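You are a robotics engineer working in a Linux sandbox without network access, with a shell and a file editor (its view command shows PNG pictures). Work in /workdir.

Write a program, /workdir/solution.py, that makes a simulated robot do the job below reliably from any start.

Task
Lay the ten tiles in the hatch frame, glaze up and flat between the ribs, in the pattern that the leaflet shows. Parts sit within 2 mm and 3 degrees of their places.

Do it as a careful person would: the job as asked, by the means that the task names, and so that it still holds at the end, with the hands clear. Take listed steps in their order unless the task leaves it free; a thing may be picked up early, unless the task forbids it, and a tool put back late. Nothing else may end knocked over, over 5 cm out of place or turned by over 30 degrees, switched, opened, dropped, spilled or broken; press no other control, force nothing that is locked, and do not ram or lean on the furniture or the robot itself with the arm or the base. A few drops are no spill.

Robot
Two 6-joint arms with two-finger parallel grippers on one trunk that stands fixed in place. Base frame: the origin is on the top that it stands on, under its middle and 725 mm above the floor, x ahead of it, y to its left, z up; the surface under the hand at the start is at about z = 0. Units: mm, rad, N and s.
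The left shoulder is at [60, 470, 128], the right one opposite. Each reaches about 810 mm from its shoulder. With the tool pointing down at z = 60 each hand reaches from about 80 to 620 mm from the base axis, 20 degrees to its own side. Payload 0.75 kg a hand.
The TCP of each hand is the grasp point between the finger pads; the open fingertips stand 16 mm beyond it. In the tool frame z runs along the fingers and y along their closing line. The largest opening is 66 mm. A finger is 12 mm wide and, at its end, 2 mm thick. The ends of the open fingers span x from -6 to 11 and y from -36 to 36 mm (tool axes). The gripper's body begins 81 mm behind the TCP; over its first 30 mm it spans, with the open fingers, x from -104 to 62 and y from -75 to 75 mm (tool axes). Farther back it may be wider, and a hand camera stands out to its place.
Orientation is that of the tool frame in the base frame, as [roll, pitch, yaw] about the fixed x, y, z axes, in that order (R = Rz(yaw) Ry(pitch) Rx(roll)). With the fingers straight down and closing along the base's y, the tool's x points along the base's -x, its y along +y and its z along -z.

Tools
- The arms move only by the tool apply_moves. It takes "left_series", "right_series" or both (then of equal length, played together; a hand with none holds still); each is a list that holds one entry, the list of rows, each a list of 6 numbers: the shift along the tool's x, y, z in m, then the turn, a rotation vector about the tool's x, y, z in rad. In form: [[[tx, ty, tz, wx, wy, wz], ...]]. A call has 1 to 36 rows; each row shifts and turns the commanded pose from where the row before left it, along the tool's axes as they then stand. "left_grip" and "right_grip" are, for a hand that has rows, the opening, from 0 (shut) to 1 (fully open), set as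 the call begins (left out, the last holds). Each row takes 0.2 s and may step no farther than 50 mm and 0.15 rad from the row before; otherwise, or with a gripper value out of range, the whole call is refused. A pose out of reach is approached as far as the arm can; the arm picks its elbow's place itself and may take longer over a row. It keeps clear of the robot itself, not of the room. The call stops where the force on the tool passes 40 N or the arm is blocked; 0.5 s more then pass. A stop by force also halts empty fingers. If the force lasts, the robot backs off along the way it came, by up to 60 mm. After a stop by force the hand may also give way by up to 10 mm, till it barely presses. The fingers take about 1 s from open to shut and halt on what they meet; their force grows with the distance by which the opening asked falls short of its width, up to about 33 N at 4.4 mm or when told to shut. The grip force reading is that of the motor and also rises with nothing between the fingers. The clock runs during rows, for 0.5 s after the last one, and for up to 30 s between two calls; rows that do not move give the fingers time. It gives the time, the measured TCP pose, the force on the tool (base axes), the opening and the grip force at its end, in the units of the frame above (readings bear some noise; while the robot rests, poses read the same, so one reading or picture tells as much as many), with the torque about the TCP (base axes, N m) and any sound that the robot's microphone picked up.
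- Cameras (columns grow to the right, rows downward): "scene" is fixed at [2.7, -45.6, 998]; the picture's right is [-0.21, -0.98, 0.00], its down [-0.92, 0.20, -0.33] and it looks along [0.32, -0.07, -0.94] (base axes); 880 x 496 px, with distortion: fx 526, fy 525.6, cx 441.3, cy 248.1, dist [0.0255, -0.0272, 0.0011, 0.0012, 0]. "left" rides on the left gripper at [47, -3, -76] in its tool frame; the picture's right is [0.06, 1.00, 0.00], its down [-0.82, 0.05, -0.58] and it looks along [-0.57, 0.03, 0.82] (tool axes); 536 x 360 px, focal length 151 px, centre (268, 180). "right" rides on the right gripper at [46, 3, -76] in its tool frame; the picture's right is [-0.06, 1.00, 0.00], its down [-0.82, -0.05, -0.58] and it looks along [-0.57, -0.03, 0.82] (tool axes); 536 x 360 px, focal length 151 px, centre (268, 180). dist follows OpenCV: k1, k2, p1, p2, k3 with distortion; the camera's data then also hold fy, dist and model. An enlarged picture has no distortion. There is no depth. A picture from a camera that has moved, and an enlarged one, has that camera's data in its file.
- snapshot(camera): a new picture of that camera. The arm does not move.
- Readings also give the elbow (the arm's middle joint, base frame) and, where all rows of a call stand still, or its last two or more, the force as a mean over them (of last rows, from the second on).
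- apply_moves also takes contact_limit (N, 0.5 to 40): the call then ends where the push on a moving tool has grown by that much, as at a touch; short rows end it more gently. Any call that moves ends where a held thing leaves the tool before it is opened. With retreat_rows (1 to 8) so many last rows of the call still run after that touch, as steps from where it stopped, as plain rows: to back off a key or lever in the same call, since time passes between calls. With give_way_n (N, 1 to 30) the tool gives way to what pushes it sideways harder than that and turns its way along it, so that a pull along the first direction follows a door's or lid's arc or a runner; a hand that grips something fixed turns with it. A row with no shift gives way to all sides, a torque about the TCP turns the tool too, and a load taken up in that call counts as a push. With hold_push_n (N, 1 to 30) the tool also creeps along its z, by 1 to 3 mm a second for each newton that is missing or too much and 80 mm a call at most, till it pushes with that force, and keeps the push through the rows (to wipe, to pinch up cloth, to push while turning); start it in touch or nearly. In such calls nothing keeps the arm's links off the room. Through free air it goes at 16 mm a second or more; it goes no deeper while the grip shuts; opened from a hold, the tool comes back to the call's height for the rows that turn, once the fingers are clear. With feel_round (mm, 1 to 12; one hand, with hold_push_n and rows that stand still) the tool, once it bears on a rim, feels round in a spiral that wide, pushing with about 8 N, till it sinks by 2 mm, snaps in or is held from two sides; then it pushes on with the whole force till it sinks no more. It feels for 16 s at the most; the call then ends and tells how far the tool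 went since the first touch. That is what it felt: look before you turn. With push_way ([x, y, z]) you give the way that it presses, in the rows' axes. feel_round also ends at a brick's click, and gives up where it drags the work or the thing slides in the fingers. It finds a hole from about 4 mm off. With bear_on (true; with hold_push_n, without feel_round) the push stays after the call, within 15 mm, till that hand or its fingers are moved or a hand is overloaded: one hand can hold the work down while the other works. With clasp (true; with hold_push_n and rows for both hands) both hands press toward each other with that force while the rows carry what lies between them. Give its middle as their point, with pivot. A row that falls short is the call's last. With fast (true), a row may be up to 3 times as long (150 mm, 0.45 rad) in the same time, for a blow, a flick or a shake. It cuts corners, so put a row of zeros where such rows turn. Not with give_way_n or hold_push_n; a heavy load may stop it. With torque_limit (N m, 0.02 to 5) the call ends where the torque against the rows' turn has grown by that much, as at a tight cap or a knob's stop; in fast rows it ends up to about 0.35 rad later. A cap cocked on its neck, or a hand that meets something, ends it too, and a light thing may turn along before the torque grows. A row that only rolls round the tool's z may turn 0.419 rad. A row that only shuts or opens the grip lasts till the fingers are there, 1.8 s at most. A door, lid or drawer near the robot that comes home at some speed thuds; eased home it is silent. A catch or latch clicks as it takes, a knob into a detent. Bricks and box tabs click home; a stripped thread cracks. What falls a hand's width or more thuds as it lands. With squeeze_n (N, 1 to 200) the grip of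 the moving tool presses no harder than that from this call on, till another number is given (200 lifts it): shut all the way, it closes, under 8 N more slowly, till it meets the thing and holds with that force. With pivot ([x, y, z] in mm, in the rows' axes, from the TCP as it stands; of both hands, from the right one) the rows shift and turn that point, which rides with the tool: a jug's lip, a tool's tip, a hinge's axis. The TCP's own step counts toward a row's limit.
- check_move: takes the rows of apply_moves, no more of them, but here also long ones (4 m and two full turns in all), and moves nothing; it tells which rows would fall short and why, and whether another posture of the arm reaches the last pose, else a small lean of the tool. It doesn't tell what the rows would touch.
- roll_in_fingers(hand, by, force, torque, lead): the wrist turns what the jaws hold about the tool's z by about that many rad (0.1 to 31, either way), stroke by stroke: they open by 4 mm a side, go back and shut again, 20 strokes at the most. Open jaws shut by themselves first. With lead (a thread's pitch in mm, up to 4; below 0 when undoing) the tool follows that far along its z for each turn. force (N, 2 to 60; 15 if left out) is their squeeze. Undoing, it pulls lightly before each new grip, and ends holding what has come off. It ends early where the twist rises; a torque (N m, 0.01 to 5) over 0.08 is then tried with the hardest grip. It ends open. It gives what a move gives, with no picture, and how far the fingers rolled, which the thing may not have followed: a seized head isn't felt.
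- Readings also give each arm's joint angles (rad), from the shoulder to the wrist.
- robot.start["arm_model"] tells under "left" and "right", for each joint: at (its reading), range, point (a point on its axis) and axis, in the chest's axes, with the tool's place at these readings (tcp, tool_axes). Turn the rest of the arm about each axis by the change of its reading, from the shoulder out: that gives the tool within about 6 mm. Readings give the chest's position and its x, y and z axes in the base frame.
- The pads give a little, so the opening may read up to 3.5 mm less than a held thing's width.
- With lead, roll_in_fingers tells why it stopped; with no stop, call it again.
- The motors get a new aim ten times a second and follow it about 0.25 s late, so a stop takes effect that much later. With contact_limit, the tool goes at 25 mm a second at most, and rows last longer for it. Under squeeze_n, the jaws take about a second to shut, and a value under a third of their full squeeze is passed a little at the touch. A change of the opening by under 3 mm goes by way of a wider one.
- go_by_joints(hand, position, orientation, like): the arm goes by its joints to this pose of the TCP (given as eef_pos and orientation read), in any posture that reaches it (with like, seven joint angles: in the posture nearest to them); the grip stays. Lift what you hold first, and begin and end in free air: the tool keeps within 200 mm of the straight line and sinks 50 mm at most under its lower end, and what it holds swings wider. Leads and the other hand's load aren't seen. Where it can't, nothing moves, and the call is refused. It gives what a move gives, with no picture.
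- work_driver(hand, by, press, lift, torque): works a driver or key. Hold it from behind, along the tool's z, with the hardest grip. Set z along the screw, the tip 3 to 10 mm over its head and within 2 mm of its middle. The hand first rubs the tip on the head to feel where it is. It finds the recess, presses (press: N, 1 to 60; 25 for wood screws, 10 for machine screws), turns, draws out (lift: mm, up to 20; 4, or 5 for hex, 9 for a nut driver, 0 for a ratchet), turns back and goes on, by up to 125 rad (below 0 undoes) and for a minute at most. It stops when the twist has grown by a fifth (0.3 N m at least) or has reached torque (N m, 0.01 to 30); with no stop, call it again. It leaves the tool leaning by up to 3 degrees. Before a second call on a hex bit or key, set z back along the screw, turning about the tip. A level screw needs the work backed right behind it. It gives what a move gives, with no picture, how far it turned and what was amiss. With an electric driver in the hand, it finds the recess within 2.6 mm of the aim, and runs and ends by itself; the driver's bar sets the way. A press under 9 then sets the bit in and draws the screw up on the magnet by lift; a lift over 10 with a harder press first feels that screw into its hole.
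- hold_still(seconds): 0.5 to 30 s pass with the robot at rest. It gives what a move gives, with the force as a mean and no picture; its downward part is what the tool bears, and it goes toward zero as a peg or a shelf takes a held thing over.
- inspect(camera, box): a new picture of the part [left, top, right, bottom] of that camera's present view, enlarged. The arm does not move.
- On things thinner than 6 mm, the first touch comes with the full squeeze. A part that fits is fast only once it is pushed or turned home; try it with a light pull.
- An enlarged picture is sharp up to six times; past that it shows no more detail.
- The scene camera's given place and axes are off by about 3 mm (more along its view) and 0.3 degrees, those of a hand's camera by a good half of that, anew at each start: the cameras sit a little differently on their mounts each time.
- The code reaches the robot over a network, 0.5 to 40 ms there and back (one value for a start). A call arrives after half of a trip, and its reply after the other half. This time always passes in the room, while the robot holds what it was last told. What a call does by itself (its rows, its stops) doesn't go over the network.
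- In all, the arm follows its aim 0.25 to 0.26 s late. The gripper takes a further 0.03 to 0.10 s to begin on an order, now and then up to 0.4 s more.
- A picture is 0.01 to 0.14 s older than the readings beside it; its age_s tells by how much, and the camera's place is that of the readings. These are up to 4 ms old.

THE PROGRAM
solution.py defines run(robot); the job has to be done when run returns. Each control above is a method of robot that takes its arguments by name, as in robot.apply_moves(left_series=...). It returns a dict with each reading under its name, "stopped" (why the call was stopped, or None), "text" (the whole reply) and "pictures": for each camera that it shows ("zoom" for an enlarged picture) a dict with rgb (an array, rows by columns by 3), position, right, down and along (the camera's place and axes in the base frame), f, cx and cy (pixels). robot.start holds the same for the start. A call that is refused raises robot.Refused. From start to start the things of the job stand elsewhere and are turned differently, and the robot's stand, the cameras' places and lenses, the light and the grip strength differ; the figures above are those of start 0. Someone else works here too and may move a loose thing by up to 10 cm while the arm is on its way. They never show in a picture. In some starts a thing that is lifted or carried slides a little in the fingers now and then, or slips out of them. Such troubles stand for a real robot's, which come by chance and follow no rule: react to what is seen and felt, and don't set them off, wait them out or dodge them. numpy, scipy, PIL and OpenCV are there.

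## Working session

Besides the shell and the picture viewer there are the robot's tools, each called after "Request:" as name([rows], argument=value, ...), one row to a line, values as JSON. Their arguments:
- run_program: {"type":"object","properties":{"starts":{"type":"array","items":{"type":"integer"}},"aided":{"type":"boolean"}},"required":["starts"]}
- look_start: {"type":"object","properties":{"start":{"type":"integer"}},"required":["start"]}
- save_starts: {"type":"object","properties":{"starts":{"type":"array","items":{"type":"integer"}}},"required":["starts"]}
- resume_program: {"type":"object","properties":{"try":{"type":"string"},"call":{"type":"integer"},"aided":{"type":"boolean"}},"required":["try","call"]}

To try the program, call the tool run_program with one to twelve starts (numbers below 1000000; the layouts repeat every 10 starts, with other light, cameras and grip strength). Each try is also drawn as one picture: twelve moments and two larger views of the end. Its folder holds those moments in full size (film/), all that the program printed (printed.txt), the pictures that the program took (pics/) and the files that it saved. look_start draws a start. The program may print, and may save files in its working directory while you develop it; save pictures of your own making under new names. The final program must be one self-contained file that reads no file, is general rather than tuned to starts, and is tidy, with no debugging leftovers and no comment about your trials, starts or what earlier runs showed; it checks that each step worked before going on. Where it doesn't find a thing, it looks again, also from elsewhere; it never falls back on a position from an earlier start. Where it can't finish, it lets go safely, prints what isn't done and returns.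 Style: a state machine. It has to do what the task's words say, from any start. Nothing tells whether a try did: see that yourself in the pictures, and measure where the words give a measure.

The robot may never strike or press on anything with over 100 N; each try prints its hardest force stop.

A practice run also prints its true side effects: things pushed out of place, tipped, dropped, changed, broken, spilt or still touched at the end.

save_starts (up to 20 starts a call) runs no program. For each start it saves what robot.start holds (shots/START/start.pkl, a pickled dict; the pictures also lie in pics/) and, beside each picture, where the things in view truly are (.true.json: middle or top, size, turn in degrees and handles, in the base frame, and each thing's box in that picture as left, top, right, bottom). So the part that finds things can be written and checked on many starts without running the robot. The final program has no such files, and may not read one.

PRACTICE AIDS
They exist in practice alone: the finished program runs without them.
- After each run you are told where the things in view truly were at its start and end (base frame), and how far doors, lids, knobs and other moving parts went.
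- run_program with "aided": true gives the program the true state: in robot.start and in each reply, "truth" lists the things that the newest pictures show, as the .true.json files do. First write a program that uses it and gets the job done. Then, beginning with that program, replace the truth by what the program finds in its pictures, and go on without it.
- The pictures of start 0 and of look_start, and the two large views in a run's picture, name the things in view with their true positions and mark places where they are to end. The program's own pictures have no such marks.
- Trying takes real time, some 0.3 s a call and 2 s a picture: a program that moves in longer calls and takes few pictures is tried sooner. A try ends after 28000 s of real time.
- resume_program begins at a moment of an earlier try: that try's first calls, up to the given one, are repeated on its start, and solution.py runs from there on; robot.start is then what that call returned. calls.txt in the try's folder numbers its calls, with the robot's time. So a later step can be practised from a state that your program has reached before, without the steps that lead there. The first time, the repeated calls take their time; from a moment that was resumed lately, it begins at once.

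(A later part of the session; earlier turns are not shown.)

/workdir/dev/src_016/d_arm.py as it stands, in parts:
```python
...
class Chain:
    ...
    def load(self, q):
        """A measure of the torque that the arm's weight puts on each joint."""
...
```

View /workdir/v/a.png

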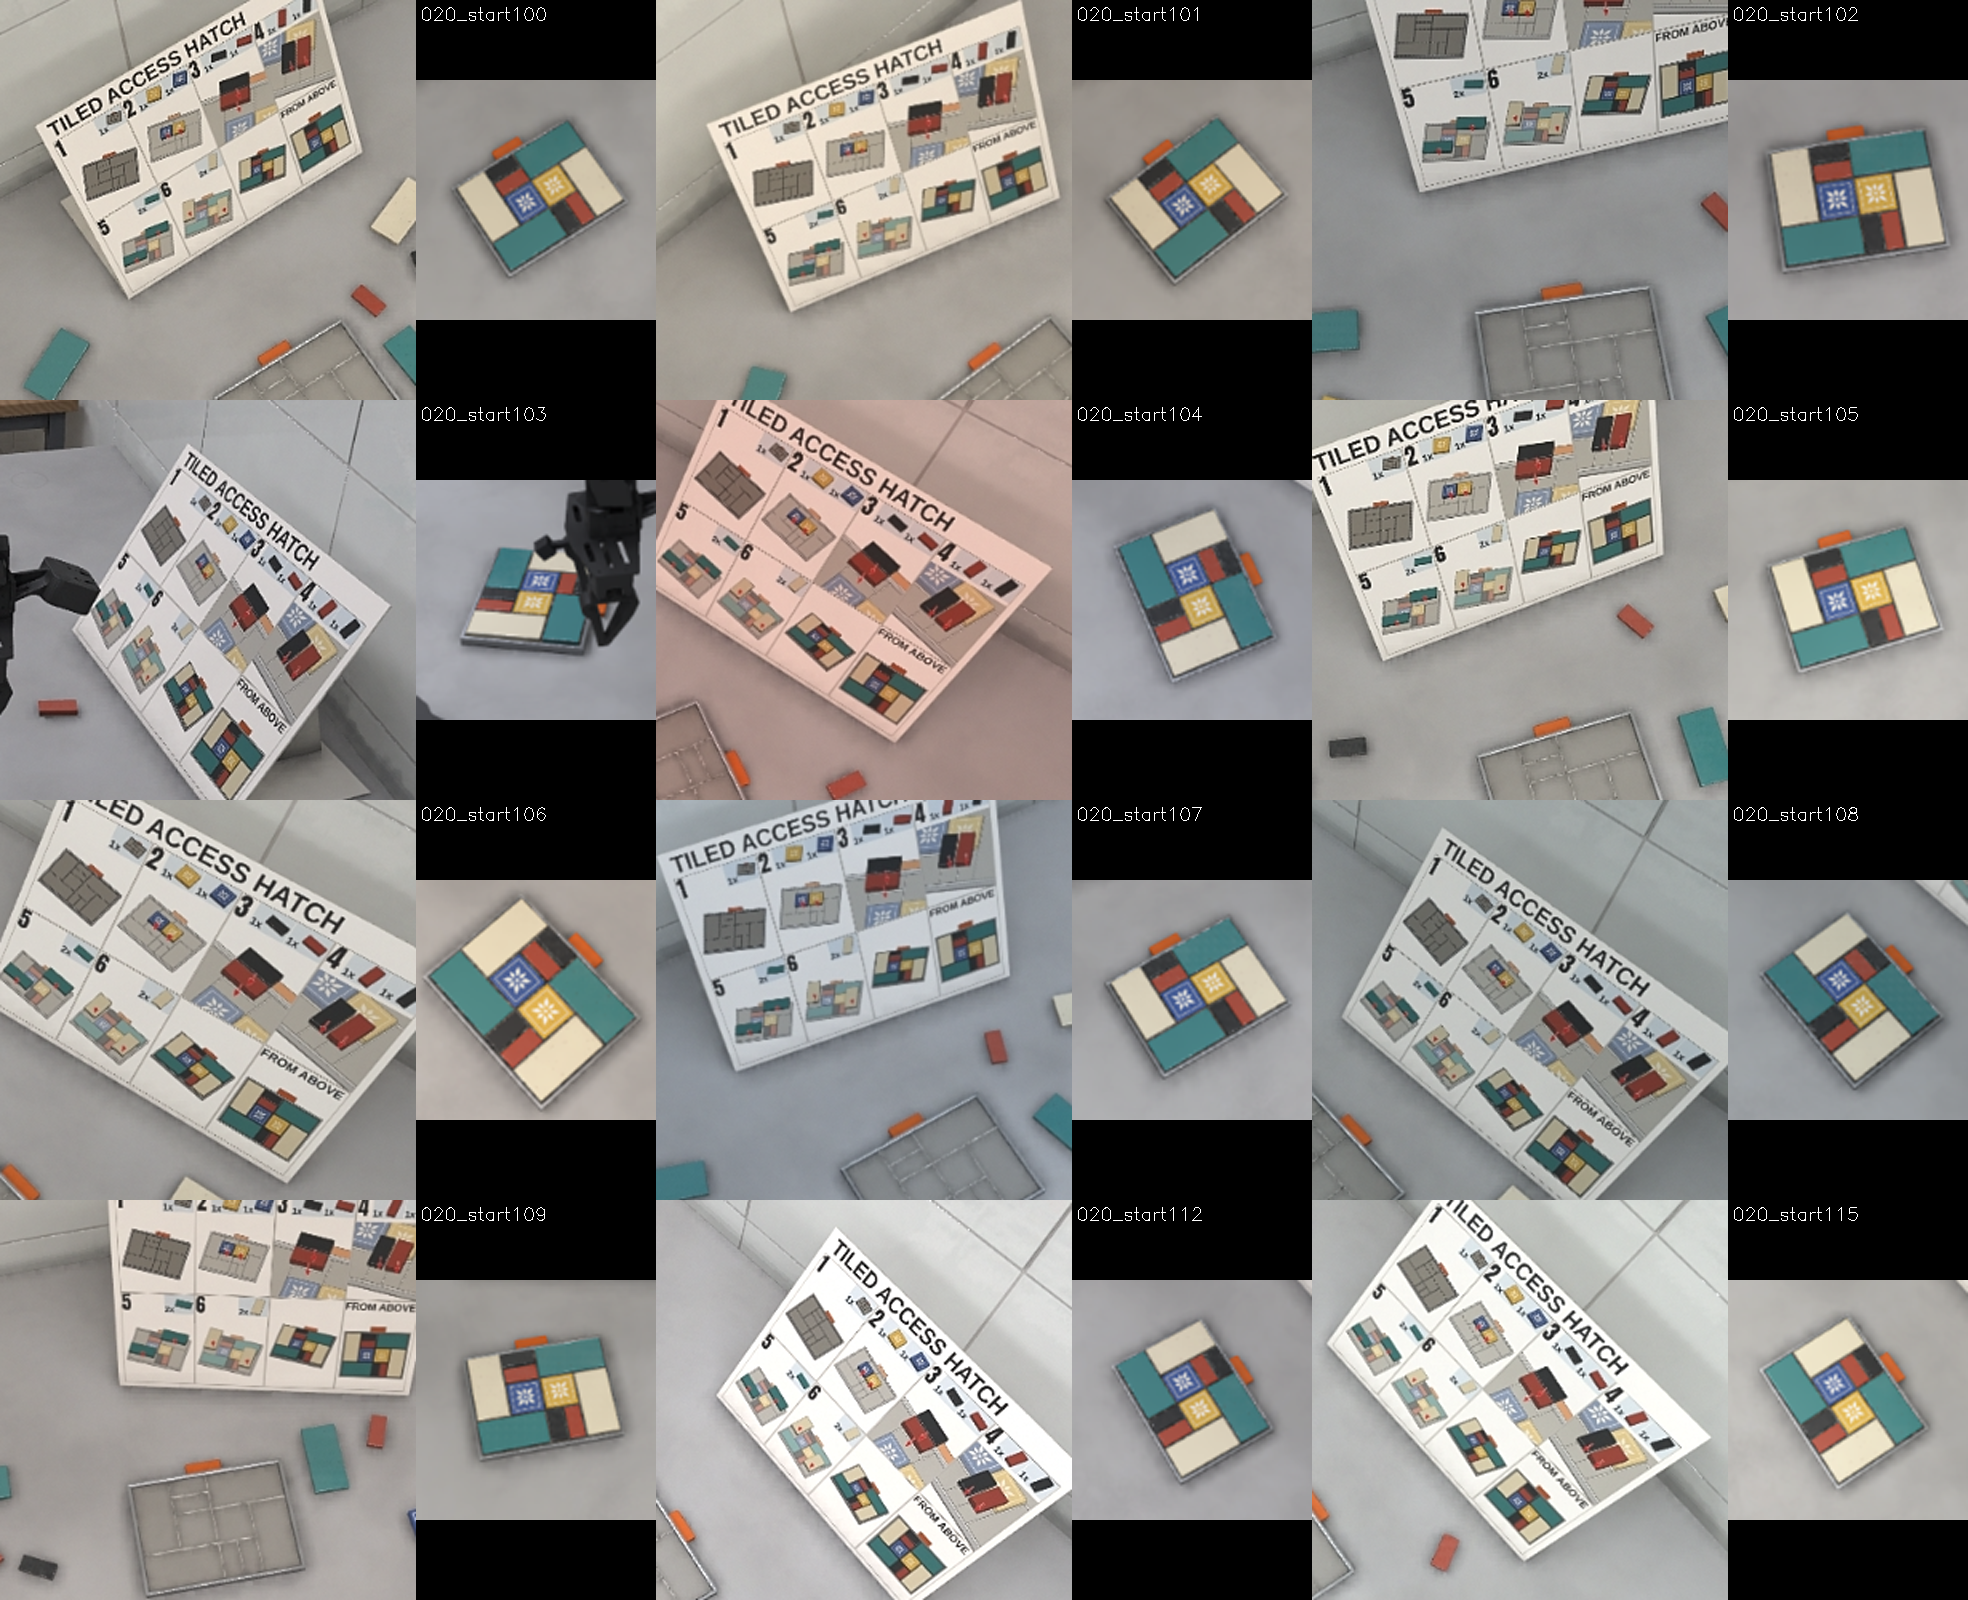

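View /workdir/runs/020_start106/film.png

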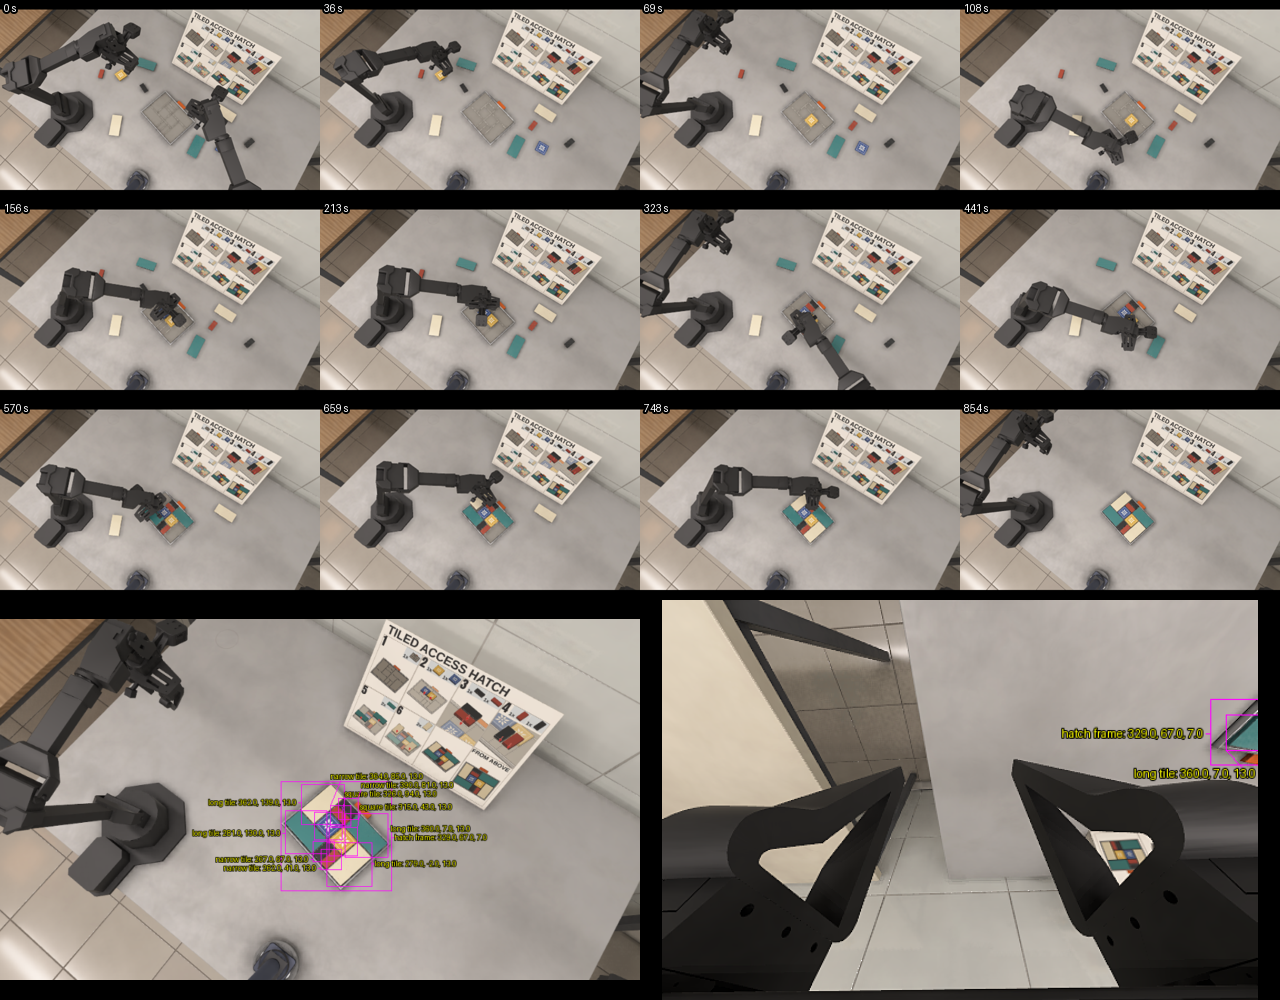

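Request:
run_program(starts=[2310,4571,7732,9043,13584,26415,38826,50117,77348,91259,300463,640786])

```text
start 2310: the program ran to its end; ended at 1955 s after 917 calls; force stops 0; side effects: none; picture: runs/021_start2310/film.png
truly, at the start (base frame, mm): hatch frame middle [294.0, -190.0, 7.0], turned -88.0 degrees; long tile middle [260.0, -356.0, 5.0], turned 5.0 degrees; long tile middle [522.0, 86.0, 5.0], turned -60.0 degrees; long tile middle [469.0, -467.0, 5.0], turned -67.0 degrees; long tile middle [266.0, -13.0, 5.0], turned 25.0 degrees; square tile middle [211.0, -460.0, 5.0], turned -70.0 degrees; square tile middle [287.0, 184.0, 5.0], turned -63.0 degrees; narrow tile middle [351.0, 94.0, 5.0], turned -97.0 degrees; narrow tile middle [375.0, -346.0, 5.0], turned 15.0 degrees; narrow tile middle [181.0, 125.0, 5.0], turned 17.0 degrees; narrow tile middle [380.0, -445.0, 5.0], turned -12.0 degrees; leaflet middle [667.0, -254.0, 133.0], turned -86.0 degrees
truly, at the end (base frame, mm): hatch frame middle [294.0, -191.0, 7.0], turned -88.0 degrees; long tile middle [340.0, -241.0, 13.0], turned -88.0 degrees; long tile middle [232.0, -140.0, 13.0], turned -88.0 degrees; long tile middle [262.0, -270.0, 13.0], turned -178.0 degrees; long tile middle [310.0, -113.0, 13.0], turned 2.0 degrees; square tile middle [285.0, -166.0, 13.0], turned 2.0 degrees; square tile middle [79.0, 38.0, 5.0], turned -31.0 degrees; narrow tile middle [234.0, -206.0, 13.0], turned -179.0 degrees; narrow tile middle [324.0, -164.0, 13.0], turned -88.0 degrees; narrow tile middle [235.0, -232.0, 13.0], turned -178.0 degrees; narrow tile middle [351.0, -163.0, 13.0], turned -88.0 degrees
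approach was interrupted: a pose was out of reach
approach was interrupted: a pose was out of reach
approach was interrupted: a pose was out of reach
approach was interrupted: a pose was out of reach
grasp was interrupted: a pose was out of reach
approach was interrupted: a pose was out of reach
approach was interrupted: a pose was out of reach
approach was interrupted: a pose was out of reach
approach was interrupted: a pose was out of reach
approach was interrupted: a pose was out of reach
approach was interrupted: a pose was out of reach
approach was interrupted: a pose was out of reach
approach was interrupted: a pose was out of reach
approach was interrupted: a pose was out of reach
approach was interrupted: a pose was out of reach
approach was interrupted: a pose was out of reach
approach was interrupted: a pose was out of reach
approach was interrupted: a pose was out of reach
approach was interrupted: a pose was out of reach
approach was interrupted: a pose was out of reach
approach was interrupted: a pose was out of reach
approach was interrupted: a pose was out of reach
Not done: no tile was seen seated for yellow at (26, 0)

start 4571: the program ran to its end; ended at 802 s after 500 calls; force stops 0; side effects: none; picture: runs/021_start4571/film.png
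truly, at the start (base frame, mm): hatch frame middle [279.0, -131.0, 7.0], turned -94.0 degrees; long tile middle [244.0, -306.0, 5.0], turned -14.0 degrees; long tile middle [521.0, 135.0, 5.0], turned -57.0 degrees; long tile middle [413.0, -519.0, 5.0], turned -69.0 degrees; long tile middle [183.0, 68.0, 5.0], turned -5.0 degrees; square tile middle [320.0, -490.0, 5.0], turned -75.0 degrees; square tile middle [334.0, 123.0, 5.0], turned -95.0 degrees; narrow tile middle [412.0, 84.0, 5.0], turned -52.0 degrees; narrow tile middle [352.0, -360.0, 5.0], turned 25.0 degrees; narrow tile middle [208.0, 192.0, 5.0], turned -1.0 degrees; narrow tile middle [266.0, -559.0, 5.0], turned 33.0 degrees; leaflet middle [623.0, -213.0, 133.0], turned -108.0 degrees
truly, at the end (base frame, mm): hatch frame middle [279.0, -132.0, 7.0], turned -95.0 degrees; long tile middle [318.0, -187.0, 13.0], turned -95.0 degrees; long tile middle [223.0, -75.0, 13.0], turned -95.0 degrees; long tile middle [303.0, -55.0, 13.0], turned -5.0 degrees; long tile middle [238.0, -206.0, 13.0], turned 175.0 degrees; square tile middle [272.0, -105.0, 13.0], turned -5.0 degrees; square tile middle [268.0, -157.0, 13.0], turned -95.0 degrees; narrow tile middle [218.0, -139.0, 13.0], turned -5.0 degrees; narrow tile middle [311.0, -108.0, 13.0], turned 86.0 degrees; narrow tile middle [216.0, -165.0, 13.0], turned 176.0 degrees; narrow tile middle [337.0, -110.0, 13.0], turned 85.0 degrees
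grasp was interrupted: stopped in row 5 (left hand): the held thing left the tool; the commanded pose is now the measured one
All ten tiles are laid.

start 7732: the program ran to its end; ended at 711 s after 452 calls; force stops 0; side effects: none; picture: runs/021_start7732/film.png
truly, at the start (base frame, mm): hatch frame middle [315.0, -111.0, 7.0], turned -101.0 degrees; long tile middle [261.0, -310.0, 5.0], turned 7.0 degrees; long tile middle [447.0, 170.0, 5.0], turned -105.0 degrees; long tile middle [419.0, -491.0, 5.0], turned -76.0 degrees; long tile middle [188.0, 75.0, 5.0], turned -4.0 degrees; square tile middle [316.0, -411.0, 5.0], turned -59.0 degrees; square tile middle [334.0, 177.0, 5.0], turned -126.0 degrees; narrow tile middle [274.0, 81.0, 5.0], turned -87.0 degrees; narrow tile middle [430.0, -349.0, 5.0], turned 20.0 degrees; narrow tile middle [198.0, 226.0, 5.0], turned 16.0 degrees; narrow tile middle [307.0, -578.0, 5.0], turned -16.0 degrees; leaflet middle [658.0, -221.0, 133.0], turned -95.0 degrees
truly, at the end (base frame, mm): hatch frame middle [315.0, -111.0, 7.0], turned -101.0 degrees; long tile middle [348.0, -170.0, 13.0], turned -100.0 degrees; long tile middle [265.0, -49.0, 13.0], turned 79.0 degrees; long tile middle [347.0, -38.0, 13.0], turned -11.0 degrees; long tile middle [267.0, -181.0, 13.0], turned 169.0 degrees; square tile middle [311.0, -84.0, 13.0], turned -11.0 degrees; square tile middle [301.0, -136.0, 13.0], turned -101.0 degrees; narrow tile middle [252.0, -113.0, 13.0], turned -11.0 degrees; narrow tile middle [349.0, -92.0, 13.0], turned 79.0 degrees; narrow tile middle [249.0, -138.0, 13.0], turned 170.0 degrees; narrow tile middle [374.0, -96.0, 13.0], turned 79.0 degrees
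All ten tiles are laid.

start 9043: the program ran to its end; ended at 764 s after 505 calls; force stops 0; side effects: none; picture: runs/021_start9043/film.png
truly, at the start (base frame, mm): hatch frame middle [289.0, -176.0, 7.0], turned -110.0 degrees; long tile middle [193.0, -386.0, 5.0], turned 12.0 degrees; long tile middle [473.0, 170.0, 5.0], turned -91.0 degrees; long tile middle [409.0, -482.0, 5.0], turned -116.0 degrees; long tile middle [175.0, 59.0, 5.0], turned 7.0 degrees; square tile middle [297.0, -396.0, 5.0], turned -54.0 degrees; square tile middle [383.0, 164.0, 5.0], turned -82.0 degrees; narrow tile middle [351.0, 34.0, 5.0], turned -53.0 degrees; narrow tile middle [472.0, -252.0, 5.0], turned -10.0 degrees; narrow tile middle [388.0, 274.0, 5.0], turned -24.0 degrees; narrow tile middle [373.0, -588.0, 5.0], turned 11.0 degrees; leaflet middle [660.0, -281.0, 133.0], turned -83.0 degrees
truly, at the end (base frame, mm): hatch frame middle [289.0, -176.0, 7.0], turned -110.0 degrees; long tile middle [249.0, -107.0, 13.0], turned 70.0 degrees; long tile middle [312.0, -240.0, 13.0], turned 70.0 degrees; long tile middle [332.0, -109.0, 13.0], turned 160.0 degrees; long tile middle [229.0, -237.0, 13.0], turned 160.0 degrees; square tile middle [289.0, -149.0, 13.0], turned -20.0 degrees; square tile middle [271.0, -198.0, 13.0], turned -20.0 degrees; narrow tile middle [227.0, -167.0, 13.0], turned -20.0 degrees; narrow tile middle [326.0, -162.0, 13.0], turned -110.0 degrees; narrow tile middle [219.0, -193.0, 13.0], turned 160.0 degrees; narrow tile middle [350.0, -170.0, 13.0], turned 70.0 degrees; leaflet middle [660.0, -281.0, 133.0], turned -83.0 degrees
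All ten tiles are laid.

start 13584: the program ran to its end; ended at 845 s after 503 calls; force stops 0; side effects: none; picture: runs/021_start13584/film.png
truly, at the start (base frame, mm): hatch frame middle [358.0, 73.0, 7.0], turned -124.0 degrees; long tile middle [152.0, -33.0, 5.0], turned -11.0 degrees; long tile middle [478.0, 437.0, 5.0], turned -95.0 degrees; long tile middle [430.0, -255.0, 5.0], turned -85.0 degrees; long tile middle [211.0, 272.0, 5.0], turned -2.0 degrees; square tile middle [278.0, -145.0, 5.0], turned -57.0 degrees; square tile middle [257.0, 432.0, 5.0], turned -95.0 degrees; narrow tile middle [483.0, 329.0, 5.0], turned -96.0 degrees; narrow tile middle [487.0, -107.0, 5.0], turned -31.0 degrees; narrow tile middle [341.0, 505.0, 5.0], turned 8.0 degrees; narrow tile middle [184.0, -248.0, 5.0], turned -22.0 degrees; leaflet middle [680.0, 74.0, 133.0], turned -92.0 degrees
truly, at the end (base frame, mm): hatch frame middle [357.0, 74.0, 7.0], turned -124.0 degrees; long tile middle [364.0, 7.0, 13.0], turned -124.0 degrees; long tile middle [336.0, 151.0, 13.0], turned -124.0 degrees; long tile middle [284.0, 30.0, 13.0], turned -34.0 degrees; long tile middle [415.0, 129.0, 13.0], turned -34.0 degrees; square tile middle [365.0, 100.0, 13.0], turned 56.0 degrees; square tile middle [335.0, 58.0, 13.0], turned 146.0 degrees; narrow tile middle [300.0, 98.0, 13.0], turned 146.0 degrees; narrow tile middle [285.0, 76.0, 13.0], turned -34.0 degrees; narrow tile middle [396.0, 79.0, 13.0], turned -124.0 degrees; narrow tile middle [418.0, 64.0, 13.0], turned -124.0 degrees
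All ten tiles are laid.

start 26415: the program ran to its end; ended at 800 s after 516 calls; force stops 0; side effects: none; picture: runs/021_start26415/film.png
truly, at the start (base frame, mm): hatch frame middle [305.0, -189.0, 7.0], turned -94.0 degrees; long tile middle [289.0, -378.0, 5.0], turned -5.0 degrees; long tile middle [423.0, 185.0, 5.0], turned -53.0 degrees; long tile middle [467.0, -527.0, 5.0], turned -90.0 degrees; long tile middle [314.0, 40.0, 5.0], turned 28.0 degrees; square tile middle [214.0, -488.0, 5.0], turned -49.0 degrees; square tile middle [291.0, 139.0, 5.0], turned -83.0 degrees; narrow tile middle [459.0, 70.0, 5.0], turned -105.0 degrees; narrow tile middle [489.0, -358.0, 5.0], turned 26.0 degrees; narrow tile middle [290.0, 257.0, 5.0], turned -26.0 degrees; narrow tile middle [283.0, -560.0, 5.0], turned -8.0 degrees; leaflet middle [659.0, -221.0, 133.0], turned -89.0 degrees
truly, at the end (base frame, mm): hatch frame middle [305.0, -190.0, 7.0], turned -94.0 degrees; long tile middle [345.0, -245.0, 13.0], turned -94.0 degrees; long tile middle [249.0, -134.0, 13.0], turned -94.0 degrees; long tile middle [265.0, -265.0, 13.0], turned 176.0 degrees; long tile middle [328.0, -114.0, 13.0], turned -4.0 degrees; square tile middle [298.0, -164.0, 13.0], turned -4.0 degrees; square tile middle [295.0, -215.0, 13.0], turned -94.0 degrees; narrow tile middle [243.0, -199.0, 13.0], turned -4.0 degrees; narrow tile middle [242.0, -224.0, 13.0], turned -4.0 degrees; narrow tile middle [337.0, -167.0, 13.0], turned -94.0 degrees; narrow tile middle [364.0, -168.0, 13.0], turned 86.0 degrees
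All ten tiles are laid.

start 38826: the program ran to its end; ended at 782 s after 540 calls; force stops 0; side effects: none; picture: runs/021_start38826/film.png
truly, at the start (base frame, mm): hatch frame middle [329.0, 67.0, 7.0], turned -102.0 degrees; long tile middle [284.0, -122.0, 5.0], turned 7.0 degrees; long tile middle [487.0, 330.0, 5.0], turned -74.0 degrees; long tile middle [505.0, -148.0, 5.0], turned -89.0 degrees; long tile middle [137.0, 249.0, 5.0], turned 30.0 degrees; square tile middle [350.0, -223.0, 5.0], turned -84.0 degrees; square tile middle [358.0, 400.0, 5.0], turned -106.0 degrees; narrow tile middle [372.0, 258.0, 5.0], turned -110.0 degrees; narrow tile middle [415.0, -133.0, 5.0], turned -3.0 degrees; narrow tile middle [302.0, 488.0, 5.0], turned 25.0 degrees; narrow tile middle [447.0, -315.0, 5.0], turned -16.0 degrees; leaflet middle [678.0, 19.0, 133.0], turned -88.0 degrees
truly, at the end (base frame, mm): hatch frame middle [328.0, 68.0, 7.0], turned -102.0 degrees; long tile middle [359.0, 8.0, 13.0], turned 78.0 degrees; long tile middle [280.0, 132.0, 13.0], turned 78.0 degrees; long tile middle [277.0, -1.0, 13.0], turned -12.0 degrees; long tile middle [361.0, 140.0, 13.0], turned 168.0 degrees; square tile middle [325.0, 94.0, 13.0], turned -102.0 degrees; square tile middle [314.0, 45.0, 13.0], turned 168.0 degrees; narrow tile middle [389.0, 82.0, 13.0], turned -102.0 degrees; narrow tile middle [261.0, 42.0, 13.0], turned -12.0 degrees; narrow tile middle [363.0, 86.0, 13.0], turned 77.0 degrees; narrow tile middle [266.0, 68.0, 13.0], turned -12.0 degrees
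All ten tiles are laid.

start 50117: the program ran to its end; ended at 772 s after 472 calls; force stops 0; side effects: none; picture: runs/021_start50117/film.png
truly, at the start (base frame, mm): hatch frame middle [321.0, -71.0, 7.0], turned -87.0 degrees; long tile middle [296.0, -265.0, 5.0], turned 18.0 degrees; long tile middle [474.0, 254.0, 5.0], turned -105.0 degrees; long tile middle [448.0, -390.0, 5.0], turned -105.0 degrees; long tile middle [237.0, 136.0, 5.0], turned 7.0 degrees; square tile middle [255.0, -359.0, 5.0], turned -80.0 degrees; square tile middle [282.0, 220.0, 5.0], turned -99.0 degrees; narrow tile middle [370.0, 171.0, 5.0], turned -85.0 degrees; narrow tile middle [452.0, -236.0, 5.0], turned -17.0 degrees; narrow tile middle [185.0, 254.0, 5.0], turned -35.0 degrees; narrow tile middle [348.0, -392.0, 5.0], turned -23.0 degrees; leaflet middle [661.0, -113.0, 133.0], turned -96.0 degrees
truly, at the end (base frame, mm): hatch frame middle [321.0, -71.0, 7.0], turned -87.0 degrees; long tile middle [367.0, -120.0, 13.0], turned -87.0 degrees; long tile middle [258.0, -23.0, 13.0], turned -87.0 degrees; long tile middle [291.0, -151.0, 13.0], turned 3.0 degrees; long tile middle [334.0, 7.0, 13.0], turned 3.0 degrees; square tile middle [311.0, -46.0, 13.0], turned 3.0 degrees; square tile middle [314.0, -97.0, 13.0], turned -177.0 degrees; narrow tile middle [262.0, -88.0, 13.0], turned 3.0 degrees; narrow tile middle [349.0, -44.0, 13.0], turned -87.0 degrees; narrow tile middle [263.0, -114.0, 13.0], turned 3.0 degrees; narrow tile middle [376.0, -43.0, 13.0], turned -87.0 degrees
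carry_over was interrupted: stopped in row 9 (right hand): the held thing left the tool; the commanded pose is now the measured one
carry_over was interrupted: stopped in row 14 (right hand): the held thing left the tool; the commanded pose is now the measured one
grasp was interrupted: stopped in row 5 (right hand): the held thing left the tool; the commanded pose is now the measured one
All ten tiles are laid.

start 77348: the program ran to its end; ended at 765 s after 481 calls; force stops 0; side effects: none; picture: runs/021_start77348/film.png
truly, at the start (base frame, mm): hatch frame middle [351.0, -144.0, 7.0], turned -98.0 degrees; long tile middle [162.0, -330.0, 5.0], turned -2.0 degrees; long tile middle [525.0, 144.0, 5.0], turned -101.0 degrees; long tile middle [488.0, -403.0, 5.0], turned -92.0 degrees; long tile middle [272.0, 32.0, 5.0], turned -1.0 degrees; square tile middle [266.0, -433.0, 5.0], turned -110.0 degrees; square tile middle [422.0, 185.0, 5.0], turned -119.0 degrees; narrow tile middle [460.0, 21.0, 5.0], turned -77.0 degrees; narrow tile middle [402.0, -398.0, 5.0], turned -27.0 degrees; narrow tile middle [281.0, 201.0, 5.0], turned 14.0 degrees; narrow tile middle [370.0, -515.0, 5.0], turned 25.0 degrees; leaflet middle [641.0, -235.0, 133.0], turned -92.0 degrees
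truly, at the end (base frame, mm): hatch frame middle [352.0, -144.0, 7.0], turned -97.0 degrees; long tile middle [299.0, -84.0, 13.0], turned 83.0 degrees; long tile middle [388.0, -201.0, 13.0], turned 82.0 degrees; long tile middle [307.0, -216.0, 13.0], turned -7.0 degrees; long tile middle [379.0, -69.0, 13.0], turned -8.0 degrees; square tile middle [347.0, -117.0, 13.0], turned -8.0 degrees; square tile middle [340.0, -168.0, 13.0], turned -8.0 degrees; narrow tile middle [290.0, -148.0, 13.0], turned -8.0 degrees; narrow tile middle [385.0, -122.0, 13.0], turned -97.0 degrees; narrow tile middle [287.0, -174.0, 13.0], turned 173.0 degrees; narrow tile middle [411.0, -125.0, 13.0], turned 83.0 degrees
lay was interrupted: stopped in row 5 (right hand): the held thing left the tool; the commanded pose is now the measured one
set_down was interrupted: stopped in row 17 (left hand): the held thing left the tool; the commanded pose is now the measured one
grasp was interrupted: stopped in row 5 (right hand): the held thing left the tool; the commanded pose is now the measured one
All ten tiles are laid.

start 91259: the program ran to its end; ended at 763 s after 480 calls; force stops 0; side effects: none; picture: runs/021_start91259/film.png
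truly, at the start (base frame, mm): hatch frame middle [335.0, -118.0, 7.0], turned -92.0 degrees; long tile middle [395.0, -291.0, 5.0], turned -2.0 degrees; long tile middle [454.0, 200.0, 5.0], turned -91.0 degrees; long tile middle [394.0, -533.0, 5.0], turned -81.0 degrees; long tile middle [153.0, 52.0, 5.0], turned -13.0 degrees; square tile middle [269.0, -408.0, 5.0], turned -87.0 degrees; square tile middle [177.0, 177.0, 5.0], turned -114.0 degrees; narrow tile middle [318.0, 129.0, 5.0], turned -119.0 degrees; narrow tile middle [421.0, -375.0, 5.0], turned -23.0 degrees; narrow tile middle [354.0, 196.0, 5.0], turned 36.0 degrees; narrow tile middle [296.0, -597.0, 5.0], turned -4.0 degrees; leaflet middle [614.0, -256.0, 133.0], turned -105.0 degrees
truly, at the end (base frame, mm): hatch frame middle [335.0, -118.0, 7.0], turned -92.0 degrees; long tile middle [377.0, -171.0, 13.0], turned 88.0 degrees; long tile middle [276.0, -64.0, 13.0], turned 88.0 degrees; long tile middle [354.0, -41.0, 13.0], turned -2.0 degrees; long tile middle [297.0, -195.0, 13.0], turned 178.0 degrees; square tile middle [327.0, -92.0, 13.0], turned -3.0 degrees; square tile middle [325.0, -144.0, 13.0], turned 178.0 degrees; narrow tile middle [273.0, -129.0, 13.0], turned 178.0 degrees; narrow tile middle [365.0, -93.0, 13.0], turned -92.0 degrees; narrow tile middle [273.0, -156.0, 13.0], turned 178.0 degrees; narrow tile middle [392.0, -93.0, 13.0], turned 88.0 degrees; leaflet middle [614.0, -256.0, 133.0], turned -105.0 degrees
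All ten tiles are laid.

start 300463: the program ran to its end; ended at 712 s after 458 calls; force stops 0; side effects: none; picture: runs/021_start300463/film.png
truly, at the start (base frame, mm): hatch frame middle [289.0, -176.0, 7.0], turned -110.0 degrees; long tile middle [193.0, -386.0, 5.0], turned 12.0 degrees; long tile middle [473.0, 170.0, 5.0], turned -91.0 degrees; long tile middle [409.0, -482.0, 5.0], turned -116.0 degrees; long tile middle [175.0, 59.0, 5.0], turned 7.0 degrees; square tile middle [297.0, -396.0, 5.0], turned -54.0 degrees; square tile middle [383.0, 164.0, 5.0], turned -82.0 degrees; narrow tile middle [351.0, 34.0, 5.0], turned -53.0 degrees; narrow tile middle [472.0, -252.0, 5.0], turned -10.0 degrees; narrow tile middle [388.0, 274.0, 5.0], turned -24.0 degrees; narrow tile middle [373.0, -588.0, 5.0], turned 11.0 degrees
truly, at the end (base frame, mm): hatch frame middle [289.0, -176.0, 7.0], turned -110.0 degrees; long tile middle [250.0, -106.0, 13.0], turned 70.0 degrees; long tile middle [312.0, -239.0, 13.0], turned 70.0 degrees; long tile middle [230.0, -237.0, 13.0], turned -20.0 degrees; long tile middle [331.0, -109.0, 13.0], turned -20.0 degrees; square tile middle [289.0, -149.0, 13.0], turned -20.0 degrees; square tile middle [272.0, -198.0, 13.0], turned -20.0 degrees; narrow tile middle [227.0, -167.0, 13.0], turned -20.0 degrees; narrow tile middle [219.0, -192.0, 13.0], turned -20.0 degrees; narrow tile middle [326.0, -162.0, 13.0], turned -110.0 degrees; narrow tile middle [351.0, -170.0, 13.0], turned 70.0 degrees; leaflet middle [660.0, -281.0, 133.0], turned -83.0 degrees
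All ten tiles are laid.

start 640786: the program ran to its end; ended at 730 s after 463 calls; force stops 0; side effects: none; picture: runs/021_start640786/film.png
truly, at the start (base frame, mm): hatch frame middle [329.0, 67.0, 7.0], turned -102.0 degrees; long tile middle [284.0, -122.0, 5.0], turned 7.0 degrees; long tile middle [487.0, 330.0, 5.0], turned -74.0 degrees; long tile middle [505.0, -148.0, 5.0], turned -89.0 degrees; long tile middle [137.0, 249.0, 5.0], turned 30.0 degrees; square tile middle [350.0, -223.0, 5.0], turned -84.0 degrees; square tile middle [358.0, 400.0, 5.0], turned -106.0 degrees; narrow tile middle [372.0, 258.0, 5.0], turned -110.0 degrees; narrow tile middle [415.0, -133.0, 5.0], turned -3.0 degrees; narrow tile middle [302.0, 488.0, 5.0], turned 25.0 degrees; narrow tile middle [447.0, -315.0, 5.0], turned -16.0 degrees; leaflet middle [678.0, 19.0, 133.0], turned -88.0 degrees
truly, at the end (base frame, mm): hatch frame middle [331.0, 69.0, 7.0], turned -102.0 degrees; long tile middle [362.0, 8.0, 13.0], turned -102.0 degrees; long tile middle [283.0, 132.0, 13.0], turned 78.0 degrees; long tile middle [280.0, 0.0, 13.0], turned -12.0 degrees; long tile middle [365.0, 140.0, 13.0], turned 168.0 degrees; square tile middle [328.0, 95.0, 13.0], turned -102.0 degrees; square tile middle [317.0, 45.0, 13.0], turned 167.0 degrees; narrow tile middle [391.0, 81.0, 13.0], turned -102.0 degrees; narrow tile middle [264.0, 44.0, 13.0], turned -12.0 degrees; narrow tile middle [365.0, 87.0, 13.0], turned 78.0 degrees; narrow tile middle [269.0, 68.0, 13.0], turned -12.0 degrees
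All ten tiles are laid.
```

View /workdir/runs/021_start2310/film.png

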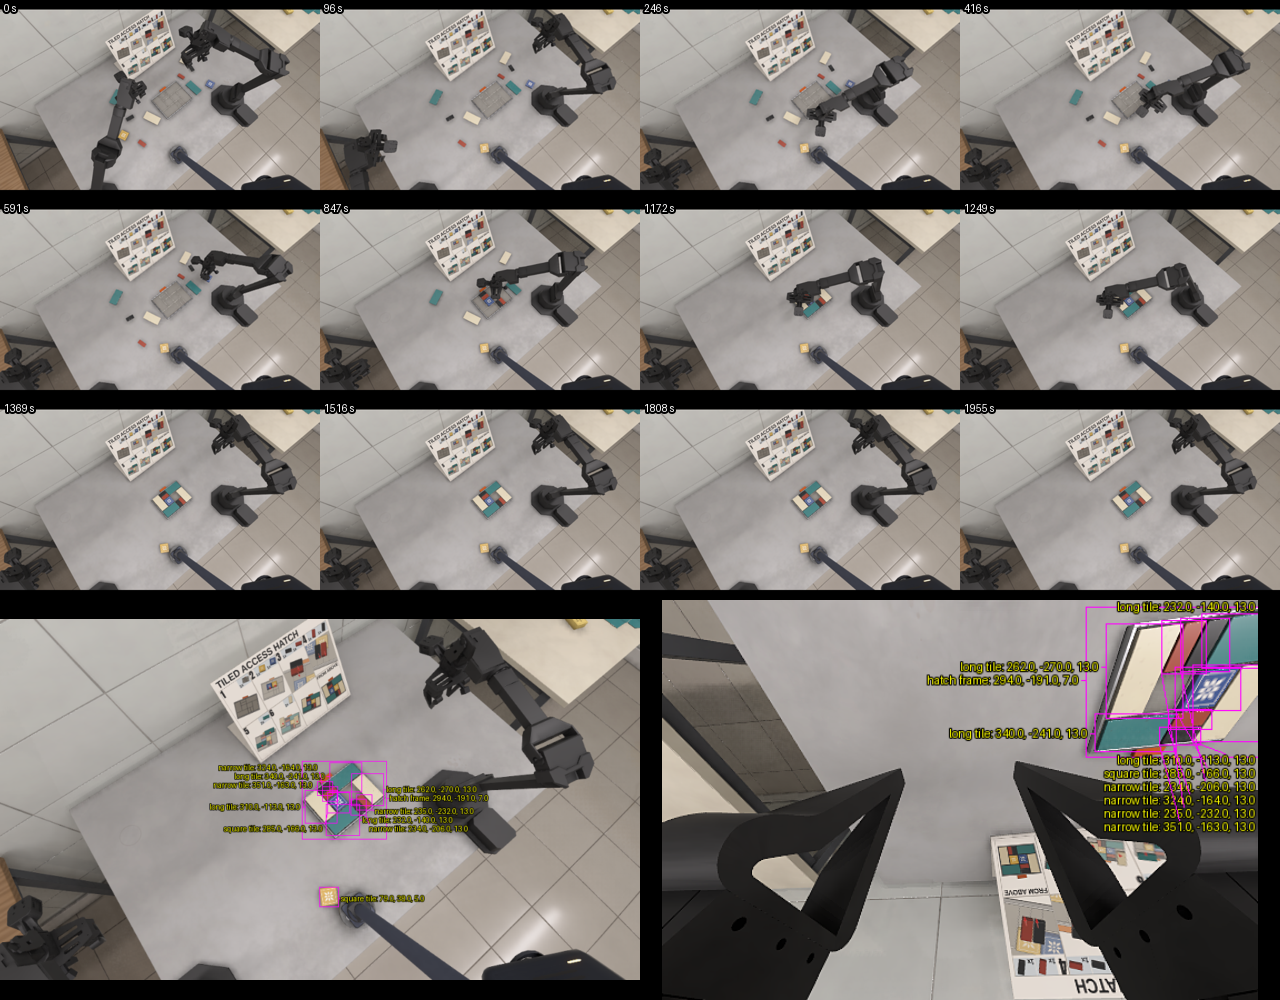

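```bash
cd /workdir; head -100 runs/021_start2310/calls.txt | cut -c1-150; ls runs/021_start2310/pics | head -60 | tr '\n' ' '
```

```text
1 0.0 s inspect
2 3.0 s apply_moves
3 3.1 s inspect
4 7.9 s apply_moves
5 7.9 s snapshot
6 14.3 s apply_moves
7 14.4 s inspect
8 21.4 s apply_moves
9 27.6 s apply_moves
10 27.6 s inspect
11 34.8 s apply_moves
12 38.7 s apply_moves
13 38.8 s inspect
14 40.9 s apply_moves
15 40.9 s inspect
16 42.9 s apply_moves
17 42.9 s inspect
18 44.1 s apply_moves
19 45.4 s apply_moves
20 46.5 s apply_moves
21 46.5 s inspect
22 48.9 s apply_moves
23 50.5 s apply_moves
24 54.5 s apply_moves
25 54.5 s inspect
26 56.4 s apply_moves
27 58.1 s apply_moves
28 59.5 s apply_moves
29 61.0 s apply_moves
30 62.6 s apply_moves
31 67.7 s apply_moves
32 73.3 s apply_moves
33 73.3 s inspect
34 78.5 s apply_moves
35 80.2 s apply_moves
36 81.1 s apply_moves
37 82.3 s apply_moves
38 86.6 s apply_moves
39 90.8 s apply_moves
40 90.8 s snapshot
41 96.3 s apply_moves
42 96.3 s snapshot
43 102.8 s apply_moves
44 107.2 s apply_moves
45 109.9 s apply_moves
46 111.7 s apply_moves
47 112.6 s apply_moves
48 113.7 s apply_moves
49 120.9 s apply_moves
50 120.9 s snapshot
51 127.2 s apply_moves
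52 127.2 s snapshot
53 134.0 s apply_moves
54 138.4 s apply_moves
55 140.9 s apply_moves
56 142.6 s apply_moves
57 143.6 s apply_moves
58 144.7 s apply_moves
59 151.7 s apply_moves
60 151.7 s snapshot
61 157.9 s apply_moves
62 157.9 s snapshot
63 164.5 s apply_moves
64 168.9 s apply_moves
65 171.4 s apply_moves
66 173.1 s apply_moves
67 174.1 s apply_moves
68 175.3 s apply_moves
69 182.5 s apply_moves
70 182.5 s snapshot
71 188.8 s apply_moves
72 188.8 s snapshot
73 191.8 s apply_moves
74 191.8 s snapshot
75 194.2 s apply_moves
76 194.3 s snapshot
77 198.7 s apply_moves
78 202.8 s apply_moves
79 209.0 s apply_moves
80 209.0 s snapshot
81 214.7 s apply_moves
82 220.0 s apply_moves
83 220.1 s snapshot
84 226.5 s apply_moves
85 232.8 s apply_moves
86 232.9 s snapshot
87 240.2 s apply_moves
88 245.7 s apply_moves
89 251.2 s apply_moves
90 251.2 s inspect
91 253.2 s apply_moves
92 253.2 s inspect
93 254.4 s apply_moves
94 254.4 s inspect
95 256.0 s apply_moves
96 256.1 s inspect
97 257.1 s apply_moves
98 258.8 s apply_moves
99 260.1 s apply_moves
100 261.1 s apply_moves
000_left.json 000_left.png 000_right.json 000_right.png 000_scene.json 000_scene.png 001_zoom.json 001_zoom.png 003_zoom.json 003_zoom.png 006_scene.json 006_scene.png 009_zoom.json 009_zoom.png 014_zoom.json 014_zoom.png 018_zoom.json 018_zoom.png 021_zoom.json 021_zoom.png 023_zoom.json 023_zoom.png 028_zoom.json 028_zoom.png 033_zoom.json 033_zoom.png 044_zoom.json 044_zoom.png 053_scene.json 053_scene.png 056_left.json 056_left.png 067_scene.json 067_scene.png 069_left.json 069_left.png 080_scene.json 080_scene.png 082_left.json 082_left.png 092_scene.json 092_scene.png 094_left.json 094_left.png 096_left.json 096_left.png 099_left.json 099_left.png 104_right.json 104_right.png 108_right.json 108_right.png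 112_right.json 112_right.png 117_zoom.json 117_zoom.png 119_zoom.json 119_zoom.png 121_zoom.json 121_zoom.png 
```

```bash
cd /workdir; python3 - <<'EOF'
import cv2,numpy as np,json
r='runs/021_start2310/'
ims=[]
for n in ['pics/028_zoom','pics/033_zoom','pics/044_zoom','pics/053_scene','pics/056_left','pics/117_zoom']:
    im=cv2.imread(r+n+'.png'); d=json.load(open(r+n+'.json')); print(n,np.round(d['position']),np.round(d['along'],2))
    im=cv2.resize(im,(640,430)); cv2.putText(im,n,(10,20),0,.6,(0,255,0),2); ims.append(im)
cv2.imwrite('v/a.png',np.vstack([np.hstack(ims[:3]),np.hstack(ims[3:])]))
EOF
ls runs/021_start2310/film; cat dev/exp_flip.py | head -50; cat dev/story.py | head -30
```

```text
pics/028_zoom [261. 221.  94.] [ 0.32 -0.49 -0.81]
pics/033_zoom [105.  47. 139.] [ 0.52 -0.25 -0.82]
pics/044_zoom [141.  10. 144.] [ 0.34  0.47 -0.81]
pics/053_scene [ 50.  93. 984.] [ 0.26 -0.21 -0.94]
pics/056_left [386. 462. 264.] [-0.28 -0.51 -0.82]
pics/117_zoom [ 91.  64. 145.] [-0.24 -0.51 -0.83]
00_0s.png
01_96s.png
02_246s.png
03_416s.png
04_591s.png
05_847s.png
06_1172s.png
07_1249s.png
08_1369s.png
09_1516s.png
10_1808s.png
11_1955s.png

# ======== development: turns tiles face down on purpose
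ORDER=[2,3,4,5,8,1,0,6,7,9]; STOP_AFTER=6
MODE={2:'flip',3:'stand',4:'stand',5:'frame',8:'flip',1:'flip'}
TODO={SLOTS[k]:v for k,v in MODE.items()}; SLOTS[:]=[SLOTS[k] for k in ORDER]; SP={'mode':None}
_choose=Job.choose
def choose(self):
    w=self.world; waiting=[s for s in SLOTS if s not in w.laid and self.attempts[s]<ATTEMPTS]
    if not self.unchecked and (not waiting or SLOTS.index(waiting[0])>=STOP_AFTER): return self.finish
    if not self.unchecked and waiting[0] in TODO:
        self.slot=waiting[0]; best=(60,None)
        for arm,t in product(self.arms,[t for t in w.loose if t.colour==self.slot.colour]):
            for g in grips(t.colour+' back'):
                if g.turning:
                    c=w.pick_cost(arm,t,g)
                    if TODO[self.slot]=='frame': c+=strain(arm,upended(Tile(t.colour,pose((*(w.frame[:2,3]-t.place[:2,3]),18))@t.place),g)[0]@g.hand)
                    if c<best[0]: best=(c,(arm,t,g))
        say('SPOIL',TODO[self.slot],best[0]); self.attempts[self.slot]+=1
        if best[1] is None or self.attempts[self.slot]>4: TODO.pop(self.slot); self.attempts[self.slot]=0
        else:
            arm,self.tile,self.grip=best[1]; self.direct=False; self.take_turn(arm); return self.approach
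    return _choose(self)
choose.__name__='choose'; Job.choose=choose
_turn=Job.turn_over
def turn_over(self):
    SP['mode']=TODO.pop(self.slot,None)
    if SP['mode']: self.attempts[self.slot]=0; self.world.fallen.append(self.tile)
    if SP['mode']=='frame':
        at=self.world.frame@pose((RNG.uniform(-70,-50),RNG.uniform(-55,-45),0)); place=pose((*(at[:2,3]-self.tile.place[:2,3]),0))@level(self.tile.place)
        self.arm.travel(raised(place,40)@inverse(self.held))
        stood,edge,h=upended(Tile(self.tile.colour,place),self.grip); stood=raised(stood,8.4); self.standing=raised(edge,8.4),h
        self.arm.go(raised(stood,30)@inverse(self.held),60); self.put_down(stood); return self.topple
    return _turn(self)
turn_over.__name__='turn_over'; Job.turn_over=turn_over
_topple=Job.topple
def topple(self):
    mode,SP['mode']=SP['mode'],None
    if mode=='stand':
        self.update_tile(level(self.standing[0])@flat(*RNG.uniform(-20,20,2),1.0)); self.standing=None; return self.seek_tile
    return _topple(self)
topple.__name__='topple'; Job.topple=topple
RNG=np.random.default_rng(3)
import sys,re
# story.py run...: one short token per state, one line per slot
for run in sys.argv[1:]:
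    L=open(f'/workdir/runs/{run}/log.txt').read().split('\n'); print('==',run,end=''); slot=None; ver='-'; looks=0
    for l in L:
        m=re.match(r' *(\d+) +(\d+) +(.*)',l)
        if not m:
            if l.strip(): print('\n',l[:200],end='')
            continue
        c,t,x=m.groups(); w=x.split()[0] if x.split() else ''
        if w=='APPROACH':
            s=re.search(r"colour='(\w+)', x=(-?\d+), y=(-?\d+), yaw=[\d.]+\) (\w)",x)
            if s.groups()[:3]!=slot: slot=s.groups()[:3]; print('\n%s %ss %s(%s,%s):'%(c,t,*slot),end='')
            print(' A%s%s%s'%(s[4],'^' if 'back>' in x else '',re.search(r'width (\d+)',x)[1] if slot[0] in('red','black') else ''),end='')
        elif w=='REVISITED': print(' %s%s'%(x.split()[1][:3],x.split()[4][0]),end='')
        elif w=='verdict': v=x.split(); ver=('' if v[1]=='2' else 'n'+v[1]+' ')+v[2]+'/'+v[4]
        elif w=='CHECK':
            if looks: print('(%d)'%looks,end=''); looks=0
        elif w=='offset': looks+=1
        elif w=='BLOCKED': print(' blocked@'+c,end='')
        elif w in('TRUE','rubs'):
            m=re.search(r'tilt (\d+) z \[(-?\d+).0, (\d+)',x); print(' [%s%s%s]'%(ver,'' if not m or m.groups()==('0','8','18') else ' RIDE%s/%s'%(m[1],m[3]),'' if 'SEATED' in x else '?'),end='')
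        elif w=='STOPPED': print(' STOP@%s:%s'%(c,'slip' if 'left the tool' in x else re.search(r'\d+ N',x)[0] if ' N' in x else x[20:70]),end='')
        elif w in('SET_DOWN','CARRY_OVER','LAY','SEEK_TILE','SEEK_FRAME','SURVEY','RECOVER','RUB_IN','GRASP','REVIEW','BIAS','SET_BACK','TURN_OVER','TOPPLE','SPOIL'):
            if looks: print('(%d)'%looks,end=''); looks=0
            if w=='REVIEW': print('\n%s %ss'%(c,t),end='')
            print(' '+{'SET_DOWN':'down','CARRY_OVER':'c','LAY':'lay','GRASP':'g','RUB_IN':'rub','BIAS':'*'}.get(w,w.lower()+'@'+c),end='')
        elif w=='real': print('\n',c,t,x)
```

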